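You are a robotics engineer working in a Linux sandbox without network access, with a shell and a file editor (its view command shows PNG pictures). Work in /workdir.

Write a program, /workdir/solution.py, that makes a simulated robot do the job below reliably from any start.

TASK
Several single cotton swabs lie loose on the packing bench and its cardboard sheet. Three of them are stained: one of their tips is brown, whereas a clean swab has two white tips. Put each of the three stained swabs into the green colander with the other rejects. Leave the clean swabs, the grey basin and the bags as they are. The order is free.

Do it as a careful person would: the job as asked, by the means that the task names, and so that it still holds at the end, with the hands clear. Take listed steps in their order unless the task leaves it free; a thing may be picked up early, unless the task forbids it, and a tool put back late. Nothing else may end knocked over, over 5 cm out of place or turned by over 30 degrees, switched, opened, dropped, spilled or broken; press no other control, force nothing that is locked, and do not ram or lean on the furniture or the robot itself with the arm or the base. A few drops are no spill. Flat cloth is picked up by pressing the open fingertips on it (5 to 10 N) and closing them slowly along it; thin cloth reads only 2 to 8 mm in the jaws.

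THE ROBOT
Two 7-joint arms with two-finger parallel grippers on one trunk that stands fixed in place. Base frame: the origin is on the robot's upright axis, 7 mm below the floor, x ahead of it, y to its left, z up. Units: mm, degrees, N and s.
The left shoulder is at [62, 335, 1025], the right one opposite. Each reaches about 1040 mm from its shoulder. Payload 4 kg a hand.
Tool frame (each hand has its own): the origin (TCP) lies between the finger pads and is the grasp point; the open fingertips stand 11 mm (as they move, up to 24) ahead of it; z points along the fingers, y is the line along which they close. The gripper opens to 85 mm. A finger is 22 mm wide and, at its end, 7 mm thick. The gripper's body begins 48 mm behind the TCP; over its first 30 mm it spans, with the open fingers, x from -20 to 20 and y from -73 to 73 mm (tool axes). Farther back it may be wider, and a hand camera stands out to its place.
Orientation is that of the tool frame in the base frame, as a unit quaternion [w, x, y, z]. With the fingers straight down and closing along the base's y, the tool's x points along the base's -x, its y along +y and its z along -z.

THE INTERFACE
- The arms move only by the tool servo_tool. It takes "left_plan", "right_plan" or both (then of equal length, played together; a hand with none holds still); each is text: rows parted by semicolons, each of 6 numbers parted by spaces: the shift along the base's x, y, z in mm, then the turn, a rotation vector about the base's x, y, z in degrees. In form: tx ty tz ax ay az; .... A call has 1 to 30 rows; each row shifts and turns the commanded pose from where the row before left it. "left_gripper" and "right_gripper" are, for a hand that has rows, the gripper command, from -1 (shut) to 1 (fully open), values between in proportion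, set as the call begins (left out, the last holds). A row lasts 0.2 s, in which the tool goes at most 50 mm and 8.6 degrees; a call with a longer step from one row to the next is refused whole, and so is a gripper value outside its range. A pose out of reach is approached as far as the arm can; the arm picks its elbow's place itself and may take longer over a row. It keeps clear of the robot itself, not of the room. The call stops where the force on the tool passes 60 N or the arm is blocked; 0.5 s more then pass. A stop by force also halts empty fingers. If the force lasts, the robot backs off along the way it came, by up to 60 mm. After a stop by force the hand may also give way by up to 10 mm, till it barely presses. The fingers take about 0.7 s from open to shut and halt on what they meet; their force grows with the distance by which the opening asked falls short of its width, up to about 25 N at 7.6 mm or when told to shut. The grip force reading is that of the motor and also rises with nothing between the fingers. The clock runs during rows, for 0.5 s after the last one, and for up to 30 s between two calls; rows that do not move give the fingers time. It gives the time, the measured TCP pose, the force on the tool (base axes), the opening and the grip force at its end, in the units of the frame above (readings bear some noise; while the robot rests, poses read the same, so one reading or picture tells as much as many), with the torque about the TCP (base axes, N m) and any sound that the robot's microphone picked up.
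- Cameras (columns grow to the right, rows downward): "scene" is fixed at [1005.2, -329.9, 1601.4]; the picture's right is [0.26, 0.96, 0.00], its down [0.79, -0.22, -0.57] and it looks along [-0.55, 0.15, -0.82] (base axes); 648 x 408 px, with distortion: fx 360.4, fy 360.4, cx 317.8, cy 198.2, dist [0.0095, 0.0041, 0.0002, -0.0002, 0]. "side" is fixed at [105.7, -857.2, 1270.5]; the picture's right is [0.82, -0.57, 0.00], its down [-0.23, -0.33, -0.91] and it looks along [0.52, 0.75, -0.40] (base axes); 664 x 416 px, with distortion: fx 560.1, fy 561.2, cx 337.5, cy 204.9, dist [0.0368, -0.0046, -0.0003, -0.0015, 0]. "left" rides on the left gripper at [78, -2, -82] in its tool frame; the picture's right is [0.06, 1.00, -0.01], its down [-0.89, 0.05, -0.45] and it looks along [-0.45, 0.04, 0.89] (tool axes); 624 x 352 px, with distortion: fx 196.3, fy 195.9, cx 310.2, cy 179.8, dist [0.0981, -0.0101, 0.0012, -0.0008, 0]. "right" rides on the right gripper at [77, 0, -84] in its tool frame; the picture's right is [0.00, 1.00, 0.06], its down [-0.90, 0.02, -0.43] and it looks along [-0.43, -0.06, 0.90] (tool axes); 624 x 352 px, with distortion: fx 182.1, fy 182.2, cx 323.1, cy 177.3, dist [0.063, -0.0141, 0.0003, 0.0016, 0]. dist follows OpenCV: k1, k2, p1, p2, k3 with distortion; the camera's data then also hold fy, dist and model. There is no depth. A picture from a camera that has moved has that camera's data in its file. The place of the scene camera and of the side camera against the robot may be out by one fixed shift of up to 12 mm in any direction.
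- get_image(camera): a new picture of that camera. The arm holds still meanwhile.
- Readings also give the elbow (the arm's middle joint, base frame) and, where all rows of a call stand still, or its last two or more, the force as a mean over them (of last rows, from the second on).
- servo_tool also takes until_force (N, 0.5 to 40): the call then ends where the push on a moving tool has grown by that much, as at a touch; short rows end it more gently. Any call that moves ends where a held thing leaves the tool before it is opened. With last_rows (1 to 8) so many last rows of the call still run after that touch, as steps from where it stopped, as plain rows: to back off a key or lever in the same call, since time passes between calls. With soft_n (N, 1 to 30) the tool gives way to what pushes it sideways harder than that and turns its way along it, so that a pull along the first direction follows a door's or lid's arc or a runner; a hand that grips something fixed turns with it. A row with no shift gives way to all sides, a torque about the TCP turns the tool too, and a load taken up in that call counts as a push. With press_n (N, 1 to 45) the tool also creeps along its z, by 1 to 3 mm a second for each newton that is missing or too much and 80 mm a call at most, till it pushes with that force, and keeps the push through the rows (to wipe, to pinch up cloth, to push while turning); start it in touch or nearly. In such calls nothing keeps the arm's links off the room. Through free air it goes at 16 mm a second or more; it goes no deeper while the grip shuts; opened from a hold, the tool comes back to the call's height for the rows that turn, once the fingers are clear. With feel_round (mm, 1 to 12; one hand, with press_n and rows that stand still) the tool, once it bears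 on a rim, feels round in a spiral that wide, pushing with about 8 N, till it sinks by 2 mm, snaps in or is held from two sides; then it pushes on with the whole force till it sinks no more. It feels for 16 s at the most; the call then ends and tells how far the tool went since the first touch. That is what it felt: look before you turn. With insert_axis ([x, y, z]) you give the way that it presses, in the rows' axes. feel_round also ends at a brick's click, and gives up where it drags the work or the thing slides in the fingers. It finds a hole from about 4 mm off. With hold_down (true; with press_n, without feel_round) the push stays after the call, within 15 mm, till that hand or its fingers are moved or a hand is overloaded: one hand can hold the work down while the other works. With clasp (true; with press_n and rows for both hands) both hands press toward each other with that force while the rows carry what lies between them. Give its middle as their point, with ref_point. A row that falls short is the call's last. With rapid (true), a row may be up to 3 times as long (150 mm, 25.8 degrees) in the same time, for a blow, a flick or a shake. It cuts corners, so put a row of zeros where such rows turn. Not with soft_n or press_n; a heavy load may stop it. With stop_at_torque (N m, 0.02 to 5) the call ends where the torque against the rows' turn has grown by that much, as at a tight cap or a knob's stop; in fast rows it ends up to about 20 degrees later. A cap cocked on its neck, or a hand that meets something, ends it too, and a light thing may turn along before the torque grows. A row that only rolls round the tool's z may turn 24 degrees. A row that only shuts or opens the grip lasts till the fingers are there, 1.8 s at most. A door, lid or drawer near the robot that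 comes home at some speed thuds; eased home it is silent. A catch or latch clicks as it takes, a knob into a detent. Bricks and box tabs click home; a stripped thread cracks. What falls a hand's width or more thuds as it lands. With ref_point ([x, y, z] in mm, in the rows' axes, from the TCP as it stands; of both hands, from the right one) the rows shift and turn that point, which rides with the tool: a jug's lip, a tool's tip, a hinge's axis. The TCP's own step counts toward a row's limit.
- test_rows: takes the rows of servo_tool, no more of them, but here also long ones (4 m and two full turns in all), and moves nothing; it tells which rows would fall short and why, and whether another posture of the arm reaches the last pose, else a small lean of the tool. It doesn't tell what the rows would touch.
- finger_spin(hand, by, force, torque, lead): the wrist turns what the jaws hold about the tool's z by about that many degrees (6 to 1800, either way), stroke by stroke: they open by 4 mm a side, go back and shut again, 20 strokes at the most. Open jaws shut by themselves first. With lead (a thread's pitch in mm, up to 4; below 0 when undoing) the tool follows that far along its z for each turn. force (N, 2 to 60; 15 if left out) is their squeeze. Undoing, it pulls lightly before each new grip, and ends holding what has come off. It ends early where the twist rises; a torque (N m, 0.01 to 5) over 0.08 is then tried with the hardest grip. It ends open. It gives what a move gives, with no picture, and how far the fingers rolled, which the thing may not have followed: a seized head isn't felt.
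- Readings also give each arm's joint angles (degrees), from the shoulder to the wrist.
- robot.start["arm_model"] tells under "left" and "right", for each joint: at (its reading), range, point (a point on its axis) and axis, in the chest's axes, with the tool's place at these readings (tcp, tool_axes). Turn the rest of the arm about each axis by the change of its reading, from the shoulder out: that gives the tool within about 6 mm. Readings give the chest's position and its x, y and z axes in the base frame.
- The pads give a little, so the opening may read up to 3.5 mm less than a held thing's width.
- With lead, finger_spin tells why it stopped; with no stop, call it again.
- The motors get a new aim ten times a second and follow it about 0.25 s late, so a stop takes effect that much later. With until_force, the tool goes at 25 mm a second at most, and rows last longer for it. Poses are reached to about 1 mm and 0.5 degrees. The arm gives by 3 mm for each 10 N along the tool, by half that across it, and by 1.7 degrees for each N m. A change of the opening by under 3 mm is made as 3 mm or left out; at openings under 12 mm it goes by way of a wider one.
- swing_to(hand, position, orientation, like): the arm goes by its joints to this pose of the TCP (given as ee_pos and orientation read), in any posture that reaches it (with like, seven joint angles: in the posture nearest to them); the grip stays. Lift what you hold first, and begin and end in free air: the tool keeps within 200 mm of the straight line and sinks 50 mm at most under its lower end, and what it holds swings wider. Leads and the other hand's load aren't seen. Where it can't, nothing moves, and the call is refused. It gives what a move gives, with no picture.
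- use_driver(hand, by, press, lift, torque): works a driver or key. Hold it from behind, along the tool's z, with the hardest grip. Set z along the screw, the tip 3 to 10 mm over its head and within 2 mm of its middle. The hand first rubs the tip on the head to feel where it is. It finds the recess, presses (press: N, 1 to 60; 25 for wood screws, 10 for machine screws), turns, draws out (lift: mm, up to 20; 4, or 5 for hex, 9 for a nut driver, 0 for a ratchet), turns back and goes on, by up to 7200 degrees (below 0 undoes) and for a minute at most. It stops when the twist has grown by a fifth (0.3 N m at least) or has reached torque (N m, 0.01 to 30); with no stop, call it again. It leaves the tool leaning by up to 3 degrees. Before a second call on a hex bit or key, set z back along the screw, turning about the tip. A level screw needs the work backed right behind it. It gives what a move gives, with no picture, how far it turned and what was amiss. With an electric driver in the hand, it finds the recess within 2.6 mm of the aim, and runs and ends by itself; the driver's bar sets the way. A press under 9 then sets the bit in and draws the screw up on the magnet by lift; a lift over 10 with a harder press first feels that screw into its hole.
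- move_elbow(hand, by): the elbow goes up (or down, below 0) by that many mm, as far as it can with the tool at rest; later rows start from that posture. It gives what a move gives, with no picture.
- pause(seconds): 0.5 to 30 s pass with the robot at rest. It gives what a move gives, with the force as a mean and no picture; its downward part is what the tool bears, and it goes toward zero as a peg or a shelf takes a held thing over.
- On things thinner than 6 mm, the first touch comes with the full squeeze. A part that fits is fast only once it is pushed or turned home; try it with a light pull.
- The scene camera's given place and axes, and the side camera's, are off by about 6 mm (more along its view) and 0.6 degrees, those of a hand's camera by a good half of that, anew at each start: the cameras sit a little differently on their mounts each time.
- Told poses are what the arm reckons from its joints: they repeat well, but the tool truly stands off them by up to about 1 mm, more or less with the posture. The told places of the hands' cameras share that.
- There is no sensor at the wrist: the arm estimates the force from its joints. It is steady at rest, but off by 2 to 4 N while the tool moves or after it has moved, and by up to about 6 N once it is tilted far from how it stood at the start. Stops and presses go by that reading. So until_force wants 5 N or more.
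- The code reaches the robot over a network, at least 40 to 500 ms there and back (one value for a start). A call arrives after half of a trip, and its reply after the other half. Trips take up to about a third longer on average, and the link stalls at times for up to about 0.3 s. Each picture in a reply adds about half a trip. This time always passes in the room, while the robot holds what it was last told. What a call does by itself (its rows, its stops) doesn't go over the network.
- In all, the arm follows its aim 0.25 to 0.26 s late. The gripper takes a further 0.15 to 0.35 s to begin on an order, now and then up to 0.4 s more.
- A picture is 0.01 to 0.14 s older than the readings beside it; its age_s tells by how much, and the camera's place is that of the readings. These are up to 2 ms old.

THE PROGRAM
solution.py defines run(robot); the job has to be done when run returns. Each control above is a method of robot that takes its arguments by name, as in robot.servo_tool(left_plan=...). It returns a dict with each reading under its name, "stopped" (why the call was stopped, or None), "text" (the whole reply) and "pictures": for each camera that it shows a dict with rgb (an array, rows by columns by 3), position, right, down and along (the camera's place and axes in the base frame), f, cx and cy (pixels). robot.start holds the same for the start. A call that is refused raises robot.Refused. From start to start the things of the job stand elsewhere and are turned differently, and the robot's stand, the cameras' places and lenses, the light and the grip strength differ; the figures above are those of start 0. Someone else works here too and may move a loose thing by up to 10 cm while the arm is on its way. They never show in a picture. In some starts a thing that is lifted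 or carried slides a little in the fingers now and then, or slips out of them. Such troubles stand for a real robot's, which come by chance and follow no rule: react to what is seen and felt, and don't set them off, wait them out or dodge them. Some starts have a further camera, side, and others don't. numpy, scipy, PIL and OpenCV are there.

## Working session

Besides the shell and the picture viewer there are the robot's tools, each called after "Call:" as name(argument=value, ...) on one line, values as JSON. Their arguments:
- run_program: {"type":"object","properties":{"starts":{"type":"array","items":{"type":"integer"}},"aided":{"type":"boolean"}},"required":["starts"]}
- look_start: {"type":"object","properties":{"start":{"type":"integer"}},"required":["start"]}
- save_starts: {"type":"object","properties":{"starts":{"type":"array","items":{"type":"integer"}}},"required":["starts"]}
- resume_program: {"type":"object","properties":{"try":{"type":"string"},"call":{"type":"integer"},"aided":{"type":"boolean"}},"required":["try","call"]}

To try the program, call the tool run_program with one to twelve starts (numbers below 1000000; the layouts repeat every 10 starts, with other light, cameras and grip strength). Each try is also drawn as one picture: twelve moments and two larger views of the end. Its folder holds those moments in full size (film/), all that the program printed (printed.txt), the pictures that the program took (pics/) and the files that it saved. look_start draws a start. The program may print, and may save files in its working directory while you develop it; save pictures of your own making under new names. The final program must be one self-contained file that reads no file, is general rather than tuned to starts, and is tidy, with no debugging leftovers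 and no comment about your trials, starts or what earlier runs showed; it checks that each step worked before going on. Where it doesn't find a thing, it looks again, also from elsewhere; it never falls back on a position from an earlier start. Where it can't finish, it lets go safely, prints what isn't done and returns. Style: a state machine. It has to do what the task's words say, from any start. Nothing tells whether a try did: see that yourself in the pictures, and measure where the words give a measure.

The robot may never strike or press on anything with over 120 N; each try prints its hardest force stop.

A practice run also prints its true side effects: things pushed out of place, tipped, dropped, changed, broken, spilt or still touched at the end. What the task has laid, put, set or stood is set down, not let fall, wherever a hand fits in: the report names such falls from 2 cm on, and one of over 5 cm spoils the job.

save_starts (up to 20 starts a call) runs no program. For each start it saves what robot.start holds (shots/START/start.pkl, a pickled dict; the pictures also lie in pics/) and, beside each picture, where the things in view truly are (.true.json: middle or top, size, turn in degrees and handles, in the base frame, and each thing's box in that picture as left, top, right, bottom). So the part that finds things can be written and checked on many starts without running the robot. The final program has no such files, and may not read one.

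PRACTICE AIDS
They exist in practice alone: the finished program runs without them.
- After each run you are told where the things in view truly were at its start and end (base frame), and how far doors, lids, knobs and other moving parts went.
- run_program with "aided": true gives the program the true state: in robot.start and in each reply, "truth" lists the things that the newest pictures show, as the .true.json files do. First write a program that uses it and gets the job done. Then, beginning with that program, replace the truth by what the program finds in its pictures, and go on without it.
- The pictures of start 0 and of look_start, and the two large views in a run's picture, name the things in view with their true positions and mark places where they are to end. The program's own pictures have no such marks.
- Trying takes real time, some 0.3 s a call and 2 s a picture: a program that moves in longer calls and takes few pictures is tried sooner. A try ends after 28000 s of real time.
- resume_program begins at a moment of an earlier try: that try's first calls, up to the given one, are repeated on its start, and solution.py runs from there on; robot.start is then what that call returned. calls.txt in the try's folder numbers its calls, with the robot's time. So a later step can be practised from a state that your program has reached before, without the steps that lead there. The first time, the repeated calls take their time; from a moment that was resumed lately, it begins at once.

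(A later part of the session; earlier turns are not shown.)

```bash
cd /workdir && cat src/a_head.py src/b_vision.py
```

```text
"""Put the three stained cotton swabs into the green colander.

The right hand's camera maps the bench and sorts the loose swabs by their tips.
Each stained one is checked from close by, pinched off the bench at the height
found by touch, carried low round the basin and laid on the heap of rejects.
Lengths are in mm and angles in degrees, in the base frame.
"""
from contextlib import suppress
from dataclasses import dataclass, field, replace
from itertools import combinations, product

import cv2
import numpy as np
from scipy import ndimage
from scipy.spatial.transform import Rotation

STAINED_COUNT = 3
SWAB_HALF = 37.0        # half the length of a swab
SWAB_TIP = 30.5         # from its middle to the middle of a cotton tip
SWAB_RADIUS = 2.5       # of a tip: the stick lies this high over the bench
COLANDER_RADIUS = 76.0  # nominal; both are scaled to what the pictures show
COLANDER_HEIGHT = 58.0
BASIN_RADIUS = 105.0
BASIN_HEIGHT = 72.0     # with the swabs heaped in it
POST_RADIUS = 24.0      # the bench dogs, with a margin
POST_HEIGHT = 102.0

FINGERTIP = 24.0        # the nearly shut fingertips stand this far ahead of the TCP
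FINGER_HALF = 11.0      # half the width of a finger
FINGER_THICK = 7.5
UP = np.array([0.0, 0.0, 1.0])


def heading(yaw):
    """The level unit vector at this angle from the base's x."""
    return np.array([np.cos(np.radians(yaw)), np.sin(np.radians(yaw)), 0.0])


def bearing(vector):
    return float(np.degrees(np.arctan2(vector[1], vector[0])))


def wrap(angle, period=360.0):
    return (angle + period / 2) % period - period / 2


def apart(a, b):
    """Level distance between points."""
    return np.linalg.norm(np.asarray(a)[..., :2] - np.asarray(b)[..., :2], axis=-1)


def at_height(point, z):
    return np.array([point[0], point[1], z], float)


def level_grid(middle, half, step):
    """A square of points round the middle, at its height; rows run along x."""
    span = np.arange(-half, half + step / 2, step)
    x, y = np.meshgrid(span, span, indexing="ij")
    return middle + np.stack([x, y, np.zeros_like(x)], -1)


# ---------------------------------------------------------------- pictures

class View:
    """A picture whose log colours can be read at points of the room."""

    def __init__(self, picture):
        self.eye = np.asarray(picture["position"], float)
        self.axes = np.array([picture[k] for k in ("right", "down", "along")], float)
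        self.focal = np.array([picture["f"], picture.get("fy", picture["f"])])
        self.centre = np.array([picture["cx"], picture["cy"]])
        self.distortion = picture.get("dist", np.zeros(5))
        self.colour = np.log(np.asarray(picture["rgb"], np.float32) + 8)
        self.clear = np.ones(self.colour.shape[:2], np.uint8)

    def pixels(self, points):
        local = (points - self.eye) @ self.axes.T
        depth = np.maximum(local[..., 2], 1.0)
        x, y = local[..., 0] / depth, local[..., 1] / depth
        k1, k2, p1, p2, k3 = self.distortion
        r2 = np.minimum(x * x + y * y, 4.5)
        radial = 1 + r2 * (k1 + r2 * (k2 + r2 * k3))
        bent = np.stack([x * radial + 2 * p1 * x * y + p2 * (r2 + 2 * x * x),
                         y * radial + 2 * p2 * x * y + p1 * (r2 + 2 * y * y)], -1)
        pixels = bent * self.focal + self.centre
        pixels[(r2 >= 4.5) | (depth <= 1.0)] = -100.0
        return pixels.astype(np.float32)

    def read(self, points, image=None, mode=cv2.INTER_CUBIC, border=cv2.BORDER_REPLICATE):
        """The values of an image (the colours, if left out) where the points show."""
        image = self.colour if image is None else image
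        where = self.pixels(points).reshape(len(points), -1, 2)
        values = cv2.remap(image, where, None, mode, borderMode=border)
        return values.reshape(points.shape[:-1] + image.shape[2:])

    def marked(self, points, mask):
        """Which points show on the mask, with no finger in front of them."""
        mask = mask.astype(np.uint8) & self.clear
        return self.read(points, mask, cv2.INTER_NEAREST, cv2.BORDER_CONSTANT) > 0

    def sees(self, points):
        return self.marked(points, self.clear)

    def hide(self, corners):
        """Mark what lies behind a convex body as unseen."""
        pixels = self.pixels(np.vstack([np.linspace(a, b, 8) for a, b in combinations(corners, 2)]))
        outline = cv2.convexHull(pixels[pixels[:, 1] > -100]).round().astype(np.int32)
        cv2.fillConvexPoly(self.clear, outline, 0)

    def tint(self, weights):
        """A blend of the log colours, less the cast of the whole picture."""
        blend = cv2.GaussianBlur(self.colour, (0, 0), 0.8) @ np.float32(weights)
        return blend - np.percentile(blend[self.clear > 0], 30)

    def footprint(self, z, step, spread=1.5):
        """A grid over the part of a level plane that the picture shows well."""
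        foot, half = at_height(self.eye, z), spread * (self.eye[2] - z)
        coarse = level_grid(foot, half, 10.0)
        shown = coarse[self.sees(coarse) & (apart(coarse, foot) < half)]
        low, high = shown.min(0) - 10, shown.max(0) + 10
        x, y = np.mgrid[low[0]:high[0]:step, low[1]:high[1]:step]
        return np.stack([x, y, np.full_like(x, z)], -1)


def along_sight(eye, point, z):
    """Where the line of sight through the point meets the height z."""
    return eye + (point - eye) * (z - eye[2]) / (point[2] - eye[2])


def crossing(sights):
    """The point nearest to lines of sight (eye, point), and by how much it misses them."""
    ways = [(point - eye) / np.linalg.norm(point - eye) for eye, point in sights]
    across = [np.eye(3) - np.outer(way, way) for way in ways]
    pull = sum(a @ eye for a, (eye, _) in zip(across, sights))
    point = np.linalg.lstsq(sum(across), pull, rcond=None)[0]
    return point, max(np.linalg.norm(a @ (point - eye)) for a, (eye, _) in zip(across, sights))


# ---------------------------------------------------------------- swabs

@dataclass(eq=False)
class Swab:
    middle: np.ndarray
    yaw: float          # toward its whiter tip
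    eye: np.ndarray     # where it was seen from
    fit: float          # how well it matches the shape of a swab
    stained: bool
    plain: bool         # the brown tip stands out, and nothing lies against the swab
    info: dict = None  #DEV

    def line(self, count=15):
        return self.middle + np.linspace(-SWAB_HALF, SWAB_HALF, count)[:, None] * heading(self.yaw)

    def matches(self, other, slack=7.0):
        """Whether both are sightings of one swab that has not moved."""
        shift = other.middle - self.middle
        return (abs(shift @ heading(self.yaw + 90)) < slack and abs(shift @ heading(self.yaw)) < 30
                and abs(wrap(other.yaw - self.yaw, 180)) < 15)


def strip(view, middle, yaw, half_length, half_width):
    """Colours on a 1 mm grid laid along a line; rows run along it."""
    s, t = np.mgrid[-half_length:half_length + 1, -half_width:half_width + 1]
    return view.read(middle + s[..., None] * heading(yaw) + t[..., None] * heading(yaw + 90))


def standing_out(colours):
    """How far each line of a strip differs from both its flanks; a mere step gives zero."""
    smooth = cv2.blur(colours, (3, 3))
    left, line, right = smooth[:, 1:-13], smooth[:, 7:-7], smooth[:, 13:-1]
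    return line - np.clip(line, np.minimum(left, right), np.maximum(left, right))


def woodiness(contrast):
    """A wooden stick is redder than its ground, and yellower than a grey one."""
    return contrast[..., 0] + 0.6 * np.maximum(-contrast[..., 2], 0)


def align_swab(view, middle, yaw, turns, slide):
    """The best match near a guess of a stick with a white tip: (fit, middle, yaw)."""
    def mean(signal, first, last):
        total = np.cumsum(signal, 0)
        rows = np.arange(2 * slide + 1) + 50
        return (total[rows + last] - total[rows + first - 1]) / (last - first + 1)

    best = (-np.inf, middle, yaw)
    for turn in turns:
        seen = standing_out(strip(view, middle, yaw + turn, slide + 50, 11))
        for way, contrast in ((yaw + turn, seen), (yaw + turn + 180, seen[::-1, ::-1])):
            wood, white = woodiness(contrast), contrast.min(-1)
            body = np.minimum(np.abs(contrast).max(-1), 0.25)
            stick = np.min([mean(wood, s, s + 10) for s in (-21, -10, 0, 11)], 0)
            fit = (2 * stick + mean(wood, -22, 22) + mean(white, 25, 36) - mean(body, 38, 46)
                   + mean(body, -36, -25) - mean(body, -46, -38))
            i, j = np.unravel_index(fit.argmax(), fit.shape)
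            if fit[i, j] > best[0]:
                place = middle + (i - slide) * heading(way) + (j - 4) * heading(way + 90)
                best = (float(fit[i, j]), place, wrap(way))
    return best


def measure_swab(view, middle, yaw, slide=24):
    """The swab that lies about here, if the picture shows the whole of one."""
    fit, middle, yaw = align_swab(view, middle, yaw, (-8, -4, 0, 4, 8), slide)
    if fit < 0.15:
        return None
    fit, middle, yaw = align_swab(view, middle, yaw, (-2, -1, 0, 1, 2), 3)
    if not view.sees(middle + np.outer([-38, -27, 27, 38], heading(yaw))).all():
        return None
    colours = strip(view, middle, yaw, 52, 11)
    contrast = standing_out(colours)[:, 4]
    s = np.arange(-52, 53)
    on_stick, on_white, on_other = abs(s) <= 20, abs(s - SWAB_TIP) <= 3.5, abs(s + SWAB_TIP) <= 3.5
    stick, white, other = (colours[on, 10:13].mean((0, 1)) for on in (on_stick, on_white, on_other))
    wood = np.percentile(woodiness(contrast[on_stick]), 15)
    shine = contrast[on_white].min(-1).mean()
    overrun = max(np.median(woodiness(contrast[s * end >= 42])) for end in (-1, 1))
    dull = min(colours[abs(s + middle) <= 2, 10:13, 0].mean() for middle in range(26, 33))
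    tan = (stick - white) @ [1, 0, -1]
    flanks = [colours[10:-10, side, 1] for side in (slice(0, 6), slice(17, 23))]
    clutter = [np.median(np.abs(f - ndimage.median_filter(f, (15, 5))).max(1)) for f in flanks]
    info = dict(wood=wood, shine=shine, over=overrun, tan=tan, c0=min(clutter), c1=max(clutter), dB=white[2] - other[2], dR=stick[0] - dull, yel=(other - white) @ [1, 0, -1], rg=(other - white) @ [1, -1, 0], out=np.abs(contrast[on_other].mean(0)).max())  #DEV
    if wood < 0.035 or shine < 0.025 or tan < 0.04 or overrun > 0.8 * wood or min(clutter) > 0.09:
        return None
    brown = other - white
    darker, duller = -brown[2], stick[0] - dull     # than the white tip, and than the stick
    stained = (darker > 0.32 and duller > 0.13 and darker + duller > 0.62
               and 0.04 < brown[0] - brown[2] < 1.0 and brown[0] > brown[1])
    plain = stained and shine > 0.15 and np.abs(contrast[on_other].mean(0)).max() > 0.06 and max(clutter) < 0.07
    return Swab(middle, yaw, view.eye, fit, bool(stained), bool(plain), info)


def find_swabs(view, z, allowed):
    """The single swabs that a picture shows on a top at height z, where allowed(points) holds."""
    grid = view.footprint(z + SWAB_RADIUS, 1.5)
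    wood = view.read(grid, view.colour @ np.float32([1, 0, -0.4]))
    x, y = np.mgrid[-16:17, -16:17] * 1.5
    yaws, answers = np.arange(0, 180, 10), []
    for yaw in yaws:
        c, s, _ = heading(yaw)
        along, across = x * c + y * s, (y * c - x * s) / 2.0
        kernel = (1 - across ** 2) * np.exp(-across ** 2 / 2 - (along / 19) ** 6)
        kernel = (kernel - kernel.mean()) / kernel[kernel > 0].sum()
        answers.append(cv2.filter2D(wood, -1, kernel))
    ridge, turned = np.max(answers, 0), np.argmax(answers, 0)
    ridge *= view.sees(grid) & allowed(grid)
    peaks = np.argwhere((ridge > 0.025) & (ridge == ndimage.maximum_filter(ridge, 7)))
    peaks = sorted(map(tuple, peaks), key=lambda peak: -ridge[peak])[:90]
    found = filter(None, (measure_swab(view, grid[peak], yaws[turned[peak]]) for peak in peaks))
    swabs = []
    for swab in sorted(found, key=lambda swab: -swab.fit):
        if allowed(swab.middle) and not any(known.matches(swab, 3.5) for known in swabs):
            swabs.append(swab)
    return swabs
```

```bash
cd /workdir && cat src/c_room.py src/d_arm.py
```

```text
# ---------------------------------------------------------------- the bench and what stands on it

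@dataclass
class Drum:
    """An upright round thing."""
    top: np.ndarray     # the middle of its top
    radius: float

    def gap(self, points):
        return np.hypot(np.maximum(apart(points, self.top) - self.radius, 0),
                        np.maximum(points[..., 2] - self.top[2], 0))


@dataclass
class Edge:
    """A level line with the bench on its left."""
    point: np.ndarray
    yaw: float

    def inside(self, points):
        return (points - self.point) @ heading(self.yaw + 90)


@dataclass
class Room:
    bench: float        # height of the top, as the hand's camera sees it
    colander: Drum
    basin: Drum = None
    wall: Edge = None   # begins at its point and runs on along the bench
    posts: list = field(default_factory=list)
    edges: list = field(default_factory=list)

    def bowls(self):
        return [bowl for bowl in (self.colander, self.basin) if bowl]

    def open_bench(self, points):
        """Where a loose swab can lie."""
        tests = [apart(points, bowl.top) > bowl.radius - 8 for bowl in self.bowls()]
        return np.all(tests + [edge.inside(points) > 5 for edge in self.edges], 0)

    def things_gap(self, points):
        return min(drum.gap(points).min() for drum in self.bowls() + self.posts)

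    def wall_gap(self, points):
        if self.wall is None:
            return np.inf
        before = (self.wall.point - points) @ heading(self.wall.yaw)
        return np.hypot(np.maximum(before, 0), np.maximum(self.wall.inside(points), 0)).min()


def mosaic(views, points, images):
    """The mean of the images over the views that see each point, and how many views do."""
    seen = np.array([view.sees(points) for view in views])
    values = np.array([view.read(points, image, cv2.INTER_LINEAR) for view, image in zip(views, images)])
    return ((values * seen).sum(0) / np.maximum(seen.sum(0), 1)).astype(np.float32), seen.sum(0)


def peak_of(scores):
    return np.unravel_index(scores.argmax(), scores.shape)


def find_rim(view, z):
    """The colander's rim, as it appears on the level plane at height z."""
    green = (view.tint([-0.5, 1, -0.5]) > 0.24) & (view.colour[..., 1] > view.colour[..., 0] + 0.05)
    coarse = view.footprint(z, 4.0, spread=1.8)
    amount = cv2.blur(view.marked(coarse, green).astype(np.float32), (39, 39), borderType=cv2.BORDER_CONSTANT)
    grid = level_grid(coarse[peak_of(amount)], 150, 1.0)
    votes = (2 * view.marked(grid, green) - view.sees(grid)).astype(np.float32)
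    distance = np.hypot(*np.mgrid[-100:101, -100:101])
    best, rim = 0.45, None
    for radius in np.arange(0.82, 1.2, 0.01) * COLANDER_RADIUS:
        offset = (radius - distance) / 2.5
        kernel = offset * np.exp(-offset ** 2 / 2)
        scores = cv2.filter2D(votes, -1, kernel / np.abs(kernel).sum(), borderType=cv2.BORDER_CONSTANT)
        if scores.max() > best:
            best, rim = scores.max(), Drum(grid[peak_of(scores)], radius)
    if rim: rim.score = best  #DEV
    return rim


def rough_bench_height(view):
    """The bench's height from how large the colander looks in a view from high up."""
    rim = find_rim(view, view.eye[2] - 330)
    return rim and view.eye[2] - 330 * COLANDER_RADIUS / rim.radius - COLANDER_HEIGHT


def find_colander(views, bench):
    """The colander, from the view that looks most steeply into it."""
    rims = [(view.eye, rim) for view in views if (rim := find_rim(view, bench + COLANDER_HEIGHT))]
    if not rims:
        return None
    eye, rim = min(rims, key=lambda sighting: apart(sighting[0], sighting[1].top))
    return Drum(along_sight(eye, rim.top, bench + COLANDER_HEIGHT * rim.radius / COLANDER_RADIUS), rim.radius)


def find_edges(views, middle):
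    """The two wooden edges that meet at the bench's corner before the robot, the right one first."""
    step, half = 3.0, 900
    warmth, count = mosaic(views, level_grid(middle, half, step), [view.tint([1, 0, -1]) for view in views])
    warmth[count == 0] = np.nan
    span = np.arange(-half, half + 1, step)

    def best_line(yaws):
        lines = []
        for yaw in yaws:
            turn = cv2.getRotationMatrix2D((half / step, half / step), -float(yaw), 1.0)
            turned = cv2.warpAffine(warmth, turn, warmth.shape, borderValue=np.nan)
            rise = np.clip(np.nan_to_num(turned[:, 3:] - turned[:, :-3]), -0.3, 0.3)
            length = np.where(span[:-3] < 0, rise.sum(0) * step / 0.3, 0)
            lines.append((length.max(), yaw, span[length.argmax()] + 1.5 * step))
        length, yaw, offset = max(lines)
        print('edge', length, yaw, offset)  #DEV
        return Edge(middle + offset * heading(yaw + 90), yaw) if length > 150 else None

    right = best_line(np.arange(-75, -15, 0.5))
    left = right and best_line(right.yaw - 90 + np.arange(-2, 2.1, 0.5))
    return [edge for edge in (right, left) if edge]


def find_wall(views, edge):
    """The wall behind the bench's edge, from an upright corner that all the views show on.

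    If they show no corner, the whole edge is taken for wall.
    """
    along, outward = np.mgrid[300:1000:3.0, -8:25:3.0]
    feet = edge.point + np.outer(along, heading(edge.yaw)) - np.outer(outward, heading(edge.yaw + 90))
    lines = feet[:, None] + np.arange(20, 160, 5)[:, None] * UP
    steps = []
    for view in views:
        side = np.cross(lines - view.eye, UP)
        side *= 5 / np.linalg.norm(side, axis=-1, keepdims=True)
        seen = (view.sees(lines + side) & view.sees(lines - side))[..., None]
        step = np.tanh((view.read(lines + side) - view.read(lines - side)) / 0.15)
        steps.append((step * seen).sum(1) / np.maximum(seen.sum(1), 12))
    strength = np.maximum(np.min(steps, 0), -np.max(steps, 0)).max(-1)
    print('wall', strength.max(), along.flat[strength.argmax()], outward.flat[strength.argmax()], strength[abs(along.ravel() - along.flat[strength.argmax()]) > 40].max())  #DEV
    start = along.flat[strength.argmax()] if strength.max() > 0.45 else along.min()
    return Edge(edge.point + start * heading(edge.yaw), edge.yaw)


def find_basin(views, room):
    """The basin, as the one wide round patch that is full of sticks and tips."""
    step = 4.0
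    grid = level_grid(at_height(room.colander.top, room.bench + 0.75 * BASIN_HEIGHT), 500, step)
    busy = []
    for view in views:
        blue = view.colour[..., 2]
        detail = np.abs(cv2.GaussianBlur(blue, (0, 0), 0.8) - cv2.GaussianBlur(blue, (0, 0), 2.5))
        busy.append(np.minimum(cv2.GaussianBlur(detail, (0, 0), 2) / 0.08, 1))
    filled = mosaic(views, grid, busy)[0] * room.open_bench(grid)
    disc = np.hypot(*np.mgrid[-26:27, -26:27]) * step <= BASIN_RADIUS - 5
    scores = cv2.filter2D(filled, -1, disc / disc.sum(), borderType=cv2.BORDER_CONSTANT)
    print('basin', scores.max())  #DEV
    if scores.max() < 0.4:
        return None
    return Drum(at_height(grid[peak_of(scores)], room.bench + BASIN_HEIGHT), BASIN_RADIUS)


def find_posts(views, room):
    """The orange bench dogs: upright lines of a warmer colour than the cardboard in every view."""
    warmths = [view.tint([1, 0, -1]) for view in views]
    cardboard = max(np.percentile(warmth[view.clear > 0], 90) for view, warmth in zip(views, warmths))
    oranges = [np.float32(warmth > cardboard + 0.2) for warmth in warmths]
    grid = level_grid(at_height(room.colander.top, room.bench), 700, 5.0)
    solid = np.all([mosaic(views, grid + height * UP, oranges)[0] > 0.7 for height in (15, 40, 65)], 0)
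    labels, number = ndimage.label(solid & room.open_bench(grid))
    patches = [grid[labels == label] for label in range(1, number + 1)]
    print('posts', cardboard, [len(c) for c in patches])  #DEV
    return [Drum(cells.mean(0) + POST_HEIGHT * UP, POST_RADIUS) for cells in patches if 12 <= len(cells) <= 200]


def map_room(views, bench):
    """The bench at this height with the things on it, or None without the colander."""
    colander = find_colander(views, bench)
    if colander is None:
        return None
    room = Room(bench, colander)
    room.edges = find_edges(views, at_height(colander.top, bench))
    room.basin = find_basin(views, room)
    room.posts = find_posts(views, room)
    return room


def loose_swabs(view, room):
    """The swabs that a picture shows on the open bench, not those in the bowls."""
    def allowed(points):
        beside = [apart(along_sight(view.eye, bowl.top, room.bench), points)
                  > (bowl.radius - 8) * (view.eye[2] - room.bench) / (view.eye[2] - bowl.top[2])
                  for bowl in room.bowls()]
        return room.open_bench(points) & np.all(beside, 0)

    return find_swabs(view, room.bench, allowed)


def bench_height(sightings, guess):
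    """The bench's height from swabs that were seen from two places."""
    heights = []
    for a, b in combinations(sightings, 2):
        if apart(a.eye, b.eye) > 120 and a.matches(b, 20):
            point, miss = crossing([(a.eye, a.middle), (b.eye, b.middle)])
            if miss < 3:
                heights.append(point[2] - SWAB_RADIUS)
    return float(np.median(heights)) if len(heights) >= 3 else guess


def stained_ones(sightings):
    """One sighting of each swab that mostly looks stained, the surest first."""
    groups = []
    for swab in sorted(sightings, key=lambda swab: (not swab.plain, not swab.stained, -swab.fit)):
        group = next((group for group in groups if group[0].matches(swab)), None)
        if group is None:
            groups.append([swab])
        else:
            group.append(swab)
    return [group[0] for group in groups if group[0].plain or np.mean([s.stained for s in group]) > 0.3]


def ground_marks(view, swab):
    """Points near a swab where a finger would land on something: other swabs, edges, steps."""
    grid = level_grid(swab.middle, 50, 1.0)
    smooth = cv2.GaussianBlur(view.read(grid), (0, 0), 1.2)
    slope = np.hypot(*np.gradient(smooth, axis=(0, 1))).max(-1)
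    shift = grid - swab.middle
    itself = (abs(shift @ heading(swab.yaw + 90)) < 7) & (abs(shift @ heading(swab.yaw)) < SWAB_HALF + 6)
    seen = ndimage.binary_erosion(view.sees(grid), iterations=5, border_value=1)
    return grid[(slope > 0.04) & seen & ~itself]


# ---------------------------------------------------------------- the arm

WRIST = 310.0           # from the TCP back to the wrist's middle
STRETCH = (290.0, 724.0)  # how near to and far from the shoulder the wrist may be
HAND_BOXES = [          # tool frame: x from, x to, half width along y, z from, z to
    (-11, 11, 19, -20, 24),     # fingers
    (-19, 19, 46, -50, -20),    # their links
    (-20, 20, 69, -100, -50),   # knuckles
    (-58, 44, 40, -140, -80),   # body
    (44, 107, 25, -118, -78),   # camera
    (44, 107, 47, -165, -140),  # wrist sensor
    (-47, 47, 47, -340, -140),  # wrist
]


def box_points(x0, x1, y0, y1, z0, z1, step):
    spans = [np.linspace(a, b, int(np.ceil(abs(b - a) / step)) + 1) for a, b in ((x0, x1), (y0, y1), (z0, z1))]
    return np.array(list(product(*spans)))


HAND_POINTS = np.vstack([box_points(x0, x1, -y, y, z0, z1, 25) for x0, x1, y, z0, z1 in HAND_BOXES])


@dataclass(frozen=True, eq=False)
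class Pose:
    """A pose of the hand in which the fingers close along a level line."""
    tip: np.ndarray     # where a stick is pinched, at the height of the fingers' lowest edge
    yaw: float          # toward the camera's side
    pitch: float        # how far the hand leans back from the camera's side

    def axes(self):
        ahead, lean = heading(self.yaw), np.radians(self.pitch)
        return np.column_stack([np.cos(lean) * ahead + np.sin(lean) * UP, heading(self.yaw - 90),
                                np.sin(lean) * ahead - np.cos(lean) * UP])

    def tcp(self):
        slope = np.tan(np.radians(max(self.pitch, 1.0)))
        lead = (min(2 * FINGER_HALF, SWAB_RADIUS / slope) - SWAB_RADIUS * slope) / 2
        return self.tip - lead * heading(self.yaw) - self.axes() @ [-FINGER_HALF, 0, FINGERTIP]

    def wrist(self):
        return self.tcp() - WRIST * self.axes()[:, 2]

    def body(self):
        return self.tcp() + HAND_POINTS @ self.axes().T

    def shifted(self, shift):
        return replace(self, tip=self.tip + shift)

    def at(self, z):
        return replace(self, tip=at_height(self.tip, z))

    def toward(self, other, step, turn=7.0):
        """Poses from here (left out) to the other, at most so far apart."""
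        way = max(np.linalg.norm(other.tip - self.tip), np.linalg.norm(other.tcp() - self.tcp()))
        yaw, pitch = other.yaw - self.yaw, other.pitch - self.pitch
        count = int(np.ceil(max(way / step, np.hypot(yaw, pitch) / turn, 1)))
        return [Pose(self.tip + k * (other.tip - self.tip), self.yaw + k * yaw, self.pitch + k * pitch)
                for k in np.arange(1, count + 1) / count]


def plan_text(rows):
    return "; ".join(" ".join(f"{value:.3f}" for value in row) for row in rows)


class Arm:
    """One arm with its gripper and camera; keeps track of the commanded pose."""

    def __init__(self, robot, side):
        self.robot, self.side, self.reply = robot, side, robot.start
        chest = np.array(robot.start["chest axes"]).T
        self.shoulder = robot.start["chest position"] + chest @ robot.start["arm_model"][side]["point"][1]
        self.position, self.rotation = self.measured()
        self.camera_error = 0.0     # along the tool's y

    def reading(self, name):
        return self.reply[f"{self.side}_{name}"]

    def measured(self):
        w, x, y, z = self.reading("orientation")
        return np.array(self.reading("ee_pos"), float), Rotation.from_quat([x, y, z, w])

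    def pose(self):
        axes = self.rotation.as_matrix()
        pose = Pose(np.zeros(3), wrap(bearing(axes[:, 1]) + 90), np.degrees(np.arcsin(axes[2, 0])))
        return pose.shifted(self.position - pose.tcp())

    def stretch(self, pose):
        return np.linalg.norm(pose.wrist() - self.shoulder)

    def twist(self, pose):
        """About how far the last joint is from the middle of its range."""
        return abs(pose.yaw - bearing(pose.wrist() - self.shoulder))

    def note(self, reply):
        """Take in a reply; true if the hand is where it was sent."""
        self.reply = reply
        position, rotation = self.measured()
        arrived = (not reply["stopped"] and np.linalg.norm(position - self.position) < 6
                   and np.degrees((rotation * self.rotation.inv()).magnitude()) < 2.5)
        print('   ', reply['time'], self.side, arrived, position, (position - self.position).round(1), self.reading('width'), self.reading('ft_force'), [round(a) for a in self.reading('joint angles')], (reply['stopped'] or '')[:75], reply.get('sound', ''))  #DEV
        if not arrived:
            self.position, self.rotation = position, rotation
        return arrived

    def play(self, rows, opening=None, **options):
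        if opening is not None:
            options[f"{self.side}_gripper"] = opening / 42.5 - 1
        reply = self.robot.servo_tool(**{f"{self.side}_plan": plan_text(rows)}, **options)
        for row in rows:
            self.position = self.position + row[:3]
            self.rotation = Rotation.from_rotvec(row[3:], degrees=True) * self.rotation
        return self.note(reply)

    def follow(self, path, step=40.0, **options):
        """Go through the poses, so many mm a row; false if stopped or short of the end."""
        rows, last, position, rotation = [], self.pose(), self.position, self.rotation
        for goal in path:
            for pose in last.toward(goal, step):
                turned = Rotation.from_matrix(pose.axes())
                rows.append(np.r_[pose.tcp() - position, (turned * rotation.inv()).as_rotvec(degrees=True)])
                position, rotation = pose.tcp(), turned
            last = goal
        rows = [part for row in rows for part in self.within_limits(row)]
        return all(self.play(rows[first:first + 30], **options) for first in range(0, len(rows), 30))

    @staticmethod
    def within_limits(row):
        count = int(np.ceil(max(np.linalg.norm(row[:3]) / 48, np.linalg.norm(row[3:]) / 8.3, 1)))
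        return [row / count] * count

    def feel_down(self, z, force=7.0):
        """Sink slowly, no lower than z; true if something was touched."""
        self.follow([self.pose().at(z)], step=2.0, until_force=force)
        return "force" in (self.reply["stopped"] or "")

    def grip(self, opening, press=0.0):
        """Set the fingers' opening, aiming so many mm lower meanwhile."""
        self.play([np.r_[-press * UP, 0, 0, 0]] + [np.zeros(6)] * 4, opening)

    def swing(self, pose, like):
        """Go to the pose by the joints, in the posture nearest to the given angles."""
        rotation = Rotation.from_matrix(pose.axes())
        x, y, z, w = map(float, rotation.as_quat())
        reply = self.robot.swing_to(hand=self.side, position=pose.tcp().tolist(),
                                    orientation=[w, x, y, z], like=like)
        self.position, self.rotation = pose.tcp(), rotation
        return self.note(reply)

    def raise_elbow(self):
        """Undo the sideways creep of the elbow that long tours bring."""
        with suppress(self.robot.Refused):
            self.note(self.robot.move_elbow(hand=self.side, by=100))

    def shift_and_turn(self, position, turn):
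        return self.play(self.within_limits(np.r_[position - self.position, turn * UP]))

    def look(self):
        """A view from the hand's camera, with the gripper masked out."""
        view = View(self.robot.get_image(camera=self.side)["pictures"][self.side])
        position, rotation = self.measured()
        print('    LOOK', position.tolist(), self.reading('orientation'), self.reading('width'))  #DEV
        view.eye = view.eye - self.camera_error * view.axes[0]
        inner = self.reading("width") / 2 - 1
        finger = [(13, inner, 26), (13, inner + 11, 26), (13, inner, -16), (13, inner + 15, -16)]
        links = [(16, inner, -12), (16, inner + 16, -12), (20, inner + 38, -28), (20, 72, -66), (20, inner, -66)]
        for part, side in product((finger, links), (-1, 1)):
            view.hide(position + rotation.apply([(face * x, side * y, z) for x, y, z in part for face in (-1, 1)]))
        return view

    def centre_camera(self, views):
        """Find the camera's sideways error from where the shut fingers show in the views, and correct them."""
        position, rotation = self.measured()
        lightest = np.max([view.colour.mean(-1) for view in views], 0)
        y, z = np.meshgrid(np.arange(-30, 30.1, 0.5), np.arange(-8, 15))
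        face = np.stack([np.full_like(y, 7), y, z], -1)
        light = views[-1].read(position + face @ rotation.as_matrix().T, lightest)
        dark = light < (np.percentile(light, 10) + np.percentile(light, 80)) / 2
        middles = [(y[0, row].min() + y[0, row].max()) / 2 for row in dark if row.any()]
        print('camera error', np.round(middles, 1))  #DEV
        if middles and abs(np.median(middles)) < 9:
            self.camera_error = np.median(middles)
            for view in views:
                view.eye = view.eye - self.camera_error * view.axes[0]
```

```bash
cd /workdir && cat src/e_plan.py src/f_job.py
```

```text
# ---------------------------------------------------------------- planning

CLEARANCE = 15.0        # kept between the travelling hand and the room


@dataclass
class Grasp:
    pose: Pose
    opening: float
    choice: tuple       # skew, pitch and how far ahead of the swab's middle it is pinched


def eased(arm, room, pose, clearance=CLEARANCE):
    """The pose, changed just enough to be clear of the things and the wall and in the arm's reach."""
    for _ in range(80):
        body, stretch = pose.body(), arm.stretch(pose)
        if room.things_gap(body) < clearance:
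            pose = pose.shifted(6 * UP)
        elif room.wall_gap(body) < clearance:
            pose = pose.shifted(6 * heading(room.wall.yaw + 135))
        elif stretch > STRETCH[1] + 4:
            pose = pose.shifted(6 * heading(bearing(arm.shoulder - pose.wrist())))
        elif stretch < STRETCH[0] - 4 and pose.pitch > 2:
            pose = replace(pose, pitch=pose.pitch - 1)
        else:
            break
    return pose


def route(arm, room, poses):
    """A path from the hand's pose by way of the poses that keeps off the room."""
    path, last = [], arm.pose()
    for pose in poses:
        path += last.toward(pose, 30.0)
        last = pose
    between = [eased(arm, room, pose) for pose in path[:-1]]
    return between + path[-1:]


def crowding(room, pose):
    """The cost of standing near the room's things; endless if the hand could touch them."""
    body = pose.body()
    gap = min(room.things_gap(body), room.wall_gap(body) - 5)
    return np.inf if gap < 5 else max(0.0, 30 - gap)


def plan_grasp(arm, room, swab, marks=(), failed=()):
    """The best way to pinch the swab's stick, or None.

    Both fingertips have to rest on the bench, so the hand only leans along the stick. Where
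    that doesn't reach, the jaws are set askew: they turn the light swab as they shut.
    """
    best, grasp = np.inf, None
    outward = bearing(swab.middle - arm.shoulder)
    for skew, end, pitch in product((0, -15, 15, -30, 30, -45, 45, -60, 60), (0, 180), range(2, 48, 5)):
        yaw = outward + wrap(swab.yaw + end + skew - outward)
        for shift in (0, -7, 7, -13, 13):
            pose = Pose(at_height(swab.middle + shift * heading(swab.yaw + end), room.bench), yaw, pitch)
            cost = (0.8 * abs(skew) + 0.3 * abs(pitch - 22) + 0.4 * abs(shift) + 0.05 * abs(yaw - outward)
                    + sum(12 * (s == skew) + 8 * (abs(p - pitch) < 10) + 8 * (a == shift) for s, p, a in failed))
            if cost >= best or arm.twist(pose) > 130 or not STRETCH[0] < arm.stretch(pose) < STRETCH[1]:
                continue
            cost += crowding(room, pose) + 0.15 * max(0.0, arm.stretch(pose) - STRETCH[1] + 25)
            span = 2 * min(FINGER_HALF, 2 + 3 / np.tan(np.radians(pitch))) * np.tan(np.radians(abs(skew)))
            for opening, aside, extra in ((20, 0, 0), (14, 0, 3), (14, -2.5, 6), (14, 2.5, 6)):
                placed = pose.shifted(aside * heading(yaw + 90))
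                total = cost + extra + 4 * max(0.0, 5 - finger_room(placed, opening + span, marks))
                if total < best:
                    best, grasp = total, Grasp(placed, opening + span, (skew, pitch, shift))
    return grasp


def finger_room(pose, opening, marks):
    """How far the nearest mark lies outside the patch that the fingers sweep."""
    if len(marks) == 0:
        return np.inf
    along = abs((marks - pose.tip) @ heading(pose.yaw)) - FINGER_HALF
    across = abs((marks - pose.tip) @ heading(pose.yaw + 90)) - opening / 2 - FINGER_THICK
    return np.maximum(along, across).min()


def plan_release(arm, room, grasp, aside):
    """A pose that holds the swab level over the colander's middle, at the rim's height."""
    top = room.colander.top
    outward = bearing(top - arm.shoulder)
    _, pitch, shift = grasp.choice

    def cost(pose):
        return (0.1 * abs(pose.yaw - outward) + min(crowding(room, pose.shifted(30 * UP)), 100)
                + max(0.0, STRETCH[0] + 15 - arm.stretch(pose)))

    return min((Pose(top + shift * heading(yaw) + aside * heading(yaw + 90), yaw, pitch)
                for yaw in outward - np.arange(0, 100, 10)), key=cost)


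def carry_poses(room, start, end):
    """Poses that lead low over the bench and round the basin, so that a lost swab can be taken again."""
    spots = [pose.tip for pose in start.toward(end, 25.0)]
    if room.basin:
        centre = room.basin.top
        first = bearing(start.tip - centre)
        sweep = wrap(bearing(end.tip - centre) - first)
        turns = [abs(wrap(bearing(spot - centre) - first)) for spot in spots]
        radii = np.maximum(apart(spots, centre), room.basin.radius + 55)
        spots, last = [], 0.0
        for turn, radius in zip(turns, radii):
            parts = np.linspace(last, turn, int(abs(turn - last) // 11) + 2)[1:]
            spots += [centre + radius * heading(first + np.sign(sweep) * part) for part in parts]
            last = turn
    poses = []
    for number, spot in enumerate(spots, 1):
        share = min(1.0, 1.5 * number / len(spots))
        from_bowls = min(apart(spot, bowl.top) - bowl.radius for bowl in room.bowls())
        z = np.interp(from_bowls, [105, 165], [end.tip[2], start.tip[2]])
        poses.append(Pose(at_height(spot, z), start.yaw + share * (end.yaw - start.yaw), end.pitch))
    return [start.at(poses[0].tip[2])] + poses + [end]


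# ---------------------------------------------------------------- the job

LOOK_PITCH = 26.0       # the hand's camera then looks straight down
OVERVIEW = Pose(np.array([450.0, -170.0, 975.0]), 25.0, LOOK_PITCH)
OVERVIEW_POSTURE = [23, 3, 0, 120, 0, 31, 0]
# Places to look from, as distance and bearing from the shoulder; together they cover the arm's reach.
SURVEY = [(480, 4), (370, 24), (440, 48), (640, 36), (690, 14), (670, -4)]
SEARCH = [(420, 58), (570, 52), (720, 38), (770, 20), (770, 2), (640, -6), (620, 14), (580, 32), (470, 12), (400, 34)]
# Places to look for the wall from: along the bench's right edge from the colander, and in from that edge.
WALL_LOOKS = [(540, 250), (470, 150)]
MAX_ROUNDS = 10         # of looking the bench over
MAX_INSPECTIONS = 40
MAX_MISSES = 6          # on one swab


class Job:
    """The state machine: each state is a method that returns the next one."""

    def __init__(self, robot):
        self.robot = robot
        self.arm = Arm(robot, "right")
        self.room = None
        self.empty_width = 0.0
        self.height_error = None    # bench as felt less bench as seen
        self.queue = []             # swabs that look stained
        self.dismissed = []         # swabs that a close look cleared, or that can't be taken
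        self.misses = []            # (swab, choice) of grasps that failed
        self.target = self.grasp = self.release_pose = None
        self.doubted = False
        self.delivered = self.rounds = self.searches = self.inspections = 0
        self.left_over = 0

    def run(self):
        state = self.prepare
        while state:
            print('STATE', state.__name__)  #DEV
            try:
                state = state()
            except self.robot.Refused as refusal:
                print(f"A call was refused: {refusal}")
                state = {self.put_back: self.finish, self.finish: self.report}.get(state, self.put_back)

    # ---- helpers

    def holding(self):
        return 0.7 < self.arm.reading("width") - self.empty_width < 7

    def bench(self):
        """The bench's height for the fingertips."""
        return self.room.bench + (self.height_error or 0.0)

    def travel(self, goal, **options):
        """Take the empty hand to a pose in free air, over everything on the bench."""
        arm, room = self.arm, self.room
        for height in (100, 160):
            start = arm.pose()
            by_way_of = [start.at(max(start.tip[2], room.bench + height)),
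                         goal.at(max(goal.tip[2], room.bench + height))]
            near = apart(start.tip, goal.tip) < 80 and height == 100
            if arm.follow(route(arm, room, [goal] if near else by_way_of + [goal]), **options):
                return True
        return False

    def rise(self, height, **options):
        pose = self.arm.pose()
        return self.arm.follow([pose.at(max(pose.tip[2], self.bench() + height))], step=12.0, **options)

    def look_from(self, spot, height, yaw, pitch=LOOK_PITCH):
        pose = Pose(at_height(spot, self.room.bench + height), yaw, pitch)
        self.travel(eased(self.arm, self.room, pose, 30), opening=0)
        return self.arm.look()

    def look_round(self, places, height, turn=0.0):
        return [self.look_from(self.arm.shoulder + distance * heading(yaw), height, yaw + turn)
                for distance, yaw in places]

    def list_stained(self, sightings):
        found = stained_ones(sightings)
        for s in [s for s in sightings if s.stained]: print('  seen', s.middle.round(), round(s.yaw), s.stained, s.plain, ' '.join(f'{k} {x:.2f}' for k, x in s.info.items()))  #DEV
        self.left_over = sum(swab.plain for swab in found)
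        found = [swab for swab in found if not any(other.matches(swab) for other in self.dismissed)]
        plain = [swab for swab in found if swab.plain]
        self.queue = plain if plain or self.delivered >= STAINED_COUNT else found

    def missed(self):
        self.misses.append((self.target, self.grasp.choice))
        self.arm.grip(self.grasp.opening)
        self.rise(40)
        return self.inspect

    # ---- states

    def prepare(self):
        """Put the left hand out of the way and turn the right one's camera to the bench."""
        left = Arm(self.robot, "left")
        aside = at_height(left.shoulder + 380 * heading(20), max(left.position[2], 1060))
        if not left.shift_and_turn(aside, 20 - bearing(left.position - left.shoulder)):
            left.shift_and_turn(aside, 0)
        try:
            arrived = self.arm.swing(OVERVIEW, OVERVIEW_POSTURE)
        except self.robot.Refused:
            print('swing refused')  #DEV
            arrived = False
        if not arrived:
            self.arm.shift_and_turn(OVERVIEW.tcp(), -self.arm.reading("joint angles")[6])
            if not self.arm.follow([OVERVIEW]):
                return self.report
        self.arm.play([np.zeros(6)] * 8, opening=0)
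        self.empty_width = min(self.arm.reading("width"), 1.0)
        return self.find_bench

    def find_bench(self):
        """Find the colander from high up, and by it about how high the bench is."""
        for shift in ((0, 0, 0), (-30, 180, 0), (150, 100, 0), (150, -100, 0)):
            self.arm.follow([OVERVIEW.shifted(shift)])
            view = self.arm.look()
            bench = rough_bench_height(view)
            colander = bench and find_colander([view], bench)
            if colander:
                self.room = Room(bench, colander)
                return self.measure_room
        print("The green colander was not found.")
        return self.report

    def measure_room(self):
        """Map the bench, its things and its swabs, keeping away from where the wall may be."""
        views = self.look_round(SURVEY[:-1], 160)
        self.arm.centre_camera(views)
        self.room = rough = map_room(views, self.room.bench) or self.room
        wall_views = [self.look_from(edge.point + along * heading(edge.yaw) + inside * heading(edge.yaw + 90),
                                     200, edge.yaw + 20, LOOK_PITCH + 14)
                      for edge in rough.edges[:1] for along, inside in WALL_LOOKS]
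        sightings = [swab for view in views + wall_views for swab in loose_swabs(view, rough)]
        self.room = map_room(views + wall_views, bench_height(sightings, rough.bench)) or rough
        if wall_views:
            self.room.wall = find_wall(wall_views, (self.room.edges or rough.edges)[0])
        print('ROOM', rough.bench, self.room)  #DEV
        for swab in sightings:
            swab.middle = along_sight(swab.eye, swab.middle, self.room.bench + SWAB_RADIUS)
        self.list_stained(sightings)
        return self.choose

    def survey(self):
        """Look the whole bench over for stained swabs that are still there."""
        self.rounds += 1
        self.arm.raise_elbow()
        views = self.look_round(SURVEY, 150)
        self.list_stained([swab for view in views for swab in loose_swabs(view, self.room)])
        if self.rounds >= MAX_ROUNDS or self.inspections >= MAX_INSPECTIONS:
            return self.finish
        if self.queue:
            return self.choose
        return self.finish if self.delivered >= STAINED_COUNT else self.search

    def search(self):
        """A swab is missing: look again from other places, lower down."""
        if self.searches >= 2:
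            return self.finish
        self.searches += 1
        self.dismissed = []
        views = self.look_round(SEARCH, 110, turn=25 * (self.searches - 1))
        self.list_stained([swab for view in views for swab in loose_swabs(view, self.room)])
        return self.choose if self.queue else self.search

    def choose(self):
        if not self.queue or self.inspections >= MAX_INSPECTIONS:
            return self.survey
        self.target = min(self.queue, key=lambda swab: apart(swab.middle, self.room.colander.top))
        self.queue.remove(self.target)
        self.doubted = False
        return self.inspect

    def inspect(self):
        """Look at the target from close by: is it there, is it stained, and how can it be taken?"""
        arm, room, expected = self.arm, self.room, self.target
        self.inspections += 1
        if self.inspections > MAX_INSPECTIONS:
            return self.survey
        grasp = plan_grasp(arm, room, expected)
        over = grasp.pose if grasp else Pose(expected.middle, bearing(expected.middle - arm.shoulder), LOOK_PITCH)
        hover = over.at(room.bench + 60).shifted(-(25 + 1.4 * over.pitch) * heading(over.yaw))
        self.travel(eased(arm, room, hover), opening=20)
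        view = arm.look()
        swabs = loose_swabs(view, room)
        for s in swabs: print('  near', s.middle.round(1), round(s.yaw), s.stained, s.plain, ' '.join(f'{k} {x:.2f}' for k, x in s.info.items()))  #DEV
        stained = [swab for swab in swabs if swab.plain or swab.stained and swab.matches(expected, 12)]
        if not stained:
            if any(swab.matches(expected) for swab in swabs) or not expected.plain:
                self.dismissed.append(expected)
            return self.choose
        self.target = min(stained, key=lambda swab: apart(swab.middle, expected.middle))
        self.queue = [swab for swab in self.queue if not swab.matches(self.target, 10)]
        if not self.target.matches(expected, 12):
            self.doubted = False
            return self.inspect
        failed = [choice for swab, choice in self.misses if apart(swab.middle, self.target.middle) < 25]
        self.grasp = plan_grasp(arm, room, self.target, ground_marks(view, self.target), failed[1:])
        print('  grasp', self.grasp, self.grasp and finger_room(self.grasp.pose, self.grasp.opening, ground_marks(view, self.target)))  #DEV
        if self.grasp is None or len(failed) >= MAX_MISSES:
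            self.dismissed.append(self.target)
            return self.choose
        return self.straddle

    def straddle(self):
        """Set the open fingers on the bench either side of the stick, and see that it still lies there."""
        arm, pose, swab = self.arm, self.grasp.pose, self.target
        margin = 22 if self.height_error is None else 14
        if not (self.travel(pose.at(self.bench() + 40), opening=self.grasp.opening)
                and arm.follow([pose.at(self.bench() + margin)], step=14.0) and arm.feel_down(self.bench() - margin)):
            return self.missed()
        view = arm.look()
        found = measure_swab(view, swab.middle, swab.yaw, slide=10)
        print('  between', found and ((found.middle - swab.middle).round(1), found.stained, found.info), 'touch', arm.pose().tip[2] - self.room.bench)  #DEV
        if not (found and found.matches(swab, 4.5)) and not self.doubted:
            self.doubted = True
            self.rise(40)
            return self.inspect
        return self.pinch

    def pinch(self):
        """Shut the fingers while they bear lightly on the bench, lift, and feel for the stick."""
        arm = self.arm
        felt = arm.pose().tip[2] - self.room.bench
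        arm.grip(0, press=1.5)
        if not self.holding() or arm.reading("width") - self.empty_width > 3.6:
            return self.missed()
        self.height_error = felt if self.height_error is None else min(self.height_error, felt)
        self.rise(35)
        return self.carry if self.holding() else self.missed()

    def carry(self):
        """Bring the swab over the colander."""
        arm, room = self.arm, self.room
        aside = (0, -9, 9)[self.delivered % 3]
        self.release_pose = plan_release(arm, room, self.grasp, aside).shifted(self.height_error * UP)
        for _ in range(3):
            poses = carry_poses(room, arm.pose(), self.release_pose.shifted(25 * UP))
            arrived = arm.follow(route(arm, room, poses), step=35.0)
            if not self.holding():
                return self.lost
            if arrived:
                return self.aim
        return self.put_back

    def aim(self):
        """See that the colander stands under the hand; follow it if it has been moved."""
        arm, room = self.arm, self.room
        known, over = room.colander, arm.pose()
        for back, up in ((0, 0), (70, 50), (90, 150)):
            if up:
                arm.follow([over.shifted(up * UP - back * heading(over.yaw))], step=25.0)
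            if not self.holding():
                return self.lost
            rim = find_rim(arm.look(), known.top[2])
            print('  rim', rim, rim and rim.score)  #DEV
            if rim:
                room.colander = Drum(rim.top, known.radius)
                return self.lay if apart(rim.top, known.top) < 8 and not up else self.carry
        print("The green colander was not found again.")
        return self.put_back

    def lay(self):
        """Lower the swab to just over the heap, see that the colander is still under it, and let go."""
        arm = self.arm
        if arm.feel_down(self.release_pose.tip[2] - 2, force=6.0):
            arm.follow([arm.pose().shifted(2 * UP)])
        if not self.holding():
            return self.lost
        rim = find_rim(arm.look(), self.room.colander.top[2])
        print('  rim', rim, rim and rim.score)  #DEV
        if rim and apart(rim.top, arm.pose().tip) > 25:
            arm.follow([self.release_pose.shifted(25 * UP)], step=12.0)
            return self.aim
        arm.grip(14)
        if self.holding():
            arm.grip(20)
        if self.holding():
            return self.put_back
        self.delivered += 1
        self.rise(110)
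        return self.choose

    def lost(self):
        """The swab has left the fingers: look where it went."""
        pose = self.arm.pose()
        if apart(pose.tip, self.room.colander.top) < self.room.colander.radius - SWAB_HALF:
            self.delivered += 1
        self.arm.grip(14)
        self.rise(110)
        return self.survey

    def put_back(self):
        """The job can't go on: set a held swab down where it was taken."""
        if self.grasp and self.holding():
            self.travel(self.grasp.pose.at(self.bench() + 40))
            self.arm.feel_down(self.bench() - 5)
            self.arm.grip(self.grasp.opening)
        return self.finish

    def finish(self):
        if self.room:
            self.rise(40)
            self.travel(OVERVIEW)
        return self.report

    def report(self):
        missing = max(STAINED_COUNT - self.delivered, self.left_over)
        if missing > 0:
            print(f"Not done: {missing} stained swab(s) could not be put into the colander.")
        else:
            print("Done: the stained swabs are in the colander, and none is left on the bench.")


def run(robot):
    np.set_printoptions(precision=1, suppress=True, legacy='1.25', linewidth=200)  #DEV
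    Job(robot).run()
    print(' ' * 2200)  #DEV
```

```bash
cd /workdir && ls runs/007_start50 runs/007_start50/pics | head -150 && cat tools.py && cat droptest.py
```

```text
runs/007_start50:
calls.txt
film
film.png
pics
printed.txt
solution.py

runs/007_start50/pics:
000_left.json
000_left.png
000_right.json
000_right.png
000_scene.json
000_scene.png
000_side.json
000_side.png
006_right.json
006_right.png
009_right.json
009_right.png
011_right.json
011_right.png
014_right.json
014_right.png
016_right.json
016_right.png
019_right.json
019_right.png
021_right.json
021_right.png
024_right.json
024_right.png
027_right.json
027_right.png
032_right.json
032_right.png
044_right.json
044_right.png
047_right.json
047_right.png
049_right.json
049_right.png
052_right.json
052_right.png
054_right.json
054_right.png
057_right.json
057_right.png
060_right.json
060_right.png
065_right.json
065_right.png
068_right.json
068_right.png
071_right.json
071_right.png
076_right.json
076_right.png
081_right.json
081_right.png
083_right.json
083_right.png
088_right.json
088_right.png
093_right.json
093_right.png
105_right.json
105_right.png
107_right.json
107_right.png
109_right.json
109_right.png
112_right.json
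112_right.png
114_right.json
114_right.png
116_right.json
116_right.png
119_right.json
119_right.png
123_right.json
123_right.png
128_right.json
128_right.png
130_right.json
130_right.png
135_right.json
135_right.png
139_right.json
139_right.png
151_right.json
151_right.png
153_right.json
153_right.png
155_right.json
155_right.png
157_right.json
157_right.png
159_right.json
159_right.png
162_right.json
162_right.png
164_right.json
164_right.png
169_right.json
169_right.png
173_right.json
173_right.png
176_right.json
176_right.png
181_right.json
181_right.png
183_right.json
183_right.png
186_right.json
186_right.png
188_right.json
188_right.png
190_right.json
190_right.png
192_right.json
192_right.png
import pickle, json, glob, numpy as np, cv2
def load(s): return pickle.load(open(f'shots/{s}/start.pkl','rb'))
def truth(s):
    out={}
    for f in glob.glob(f'shots/{s}/pics/*.true.json'):
        for t in json.load(open(f))['things']:
            out[(t['name'],tuple(t['centre']))]=t
    return list(out.values())
def project(p,P):
    P=np.asarray(P,float); d=P-np.asarray(p['position'])
    z=d@np.asarray(p['along']); zz=np.where(z>1,z,np.nan)
    x=d@np.asarray(p['right'])/zz; y=d@np.asarray(p['down'])/zz
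    k1,k2,p1,p2,k3=p.get('dist',np.zeros(5)); r2=x*x+y*y
    g=1+k1*r2+k2*r2*r2+k3*r2**3
    g=np.where(r2<4.5,g,np.nan)
    xd=x*g+2*p1*x*y+p2*(r2+2*x*x); yd=y*g+p1*(r2+2*y*y)+2*p2*x*y
    return np.stack([p['f']*xd+p['cx'],p.get('fy',p['f'])*yd+p['cy']],-1)
def ray(p,uv):
    K=np.array([[p['f'],0,p['cx']],[0,p.get('fy',p['f']),p['cy']],[0,0,1]])
    n=cv2.undistortPointsIter(np.asarray(uv,float).reshape(-1,1,2),K,np.asarray(p['dist'],float),None,None,(3,50,1e-9)).reshape(-1,2)
    return n[:,:1]*np.asarray(p['right'])+n[:,1:]*np.asarray(p['down'])+np.asarray(p['along'])
def onz(p,uv,z):
    r=ray(p,uv); o=np.asarray(p['position']); return o+r*((z-o[2])/r[:,2:])
def ortho(p,z,x0=200,x1=1300,y0=-800,y1=500,res=2):
    xs=np.arange(x0,x1,res); ys=np.arange(y0,y1,res)
    X,Y=np.meshgrid(xs,ys,indexing='ij')
    uv=np.nan_to_num(project(p,np.stack([X,Y,np.full(X.shape,z)],-1)),nan=-10).astype(np.float32)
    return cv2.remap(p['rgb'],uv[...,0],uv[...,1],cv2.INTER_CUBIC)
def grid(im,x0=200,y0=-800,res=2):
    im=im.copy()
    for x in range(x0,x0+int(im.shape[0]*res),100):
        for y in range(y0,y0+int(im.shape[1]*res),100):
            cv2.circle(im,(int((y-y0)/res),int((x-x0)/res)),1,(255,255,0),-1)
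        cv2.putText(im,str(x),(0,int((x-x0)/res)+4),0,0.35,(255,255,0))
    for y in range(y0,y0+int(im.shape[1]*res),100):
        cv2.putText(im,str(y),(int((y-y0)/res)-12,10),0,0.35,(255,255,0))
    return im
def tz(s): return [t for t in truth(s) if t['name']=='stained swab'][0]['foot_top_z'][0]
def loadpic(f):
    p=json.load(open(f[:-4]+'.json'))
    for k in ('position','right','down','along','dist'): p[k]=np.array(p[k])
    p['rgb']=cv2.imread(f)[...,::-1].copy(); return p
def montage(ims,n,f):
    ims=list(ims)
    while len(ims)%n: ims.append(np.zeros_like(ims[0]))
    cv2.imwrite(f,np.vstack([np.hstack(ims[i:i+n]) for i in range(0,len(ims),n)])[...,::-1])

class DropJob(Job):
    def carry(self):
        if not hasattr(self, 'drops'):
            y = self.room.colander.top[1]
            self.drops = {0: [0.35, 0.32, 0.15], 1: [0.2, 0.45, 0.80], 2: [0.62, 0.22, 0.88]}[0 if y < -10 else 1 if y < 50 else 2]
            self.dropped = set()
        if self.delivered not in self.dropped and self.delivered < 3 and len(self.dropped) < 3:
            self.dropped.add(self.delivered)
            arm, room = self.arm, self.room
            end = plan_release(arm, room, self.grasp, 0).shifted((self.height_error + 25) * UP)
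            path = route(arm, room, carry_poses(room, arm.pose(), end))
            arm.follow(path[:int(len(path) * self.drops[self.delivered]) + 1], step=35.0)
            arm.grip(14); print('DROPPED', arm.pose()); arm.grip(0)
            return self.lost
        return super().carry()


def run(robot):
    np.set_printoptions(precision=1, suppress=True, legacy='1.25', linewidth=200)
    DropJob(robot).run()
    print(' ' * 2200)
```

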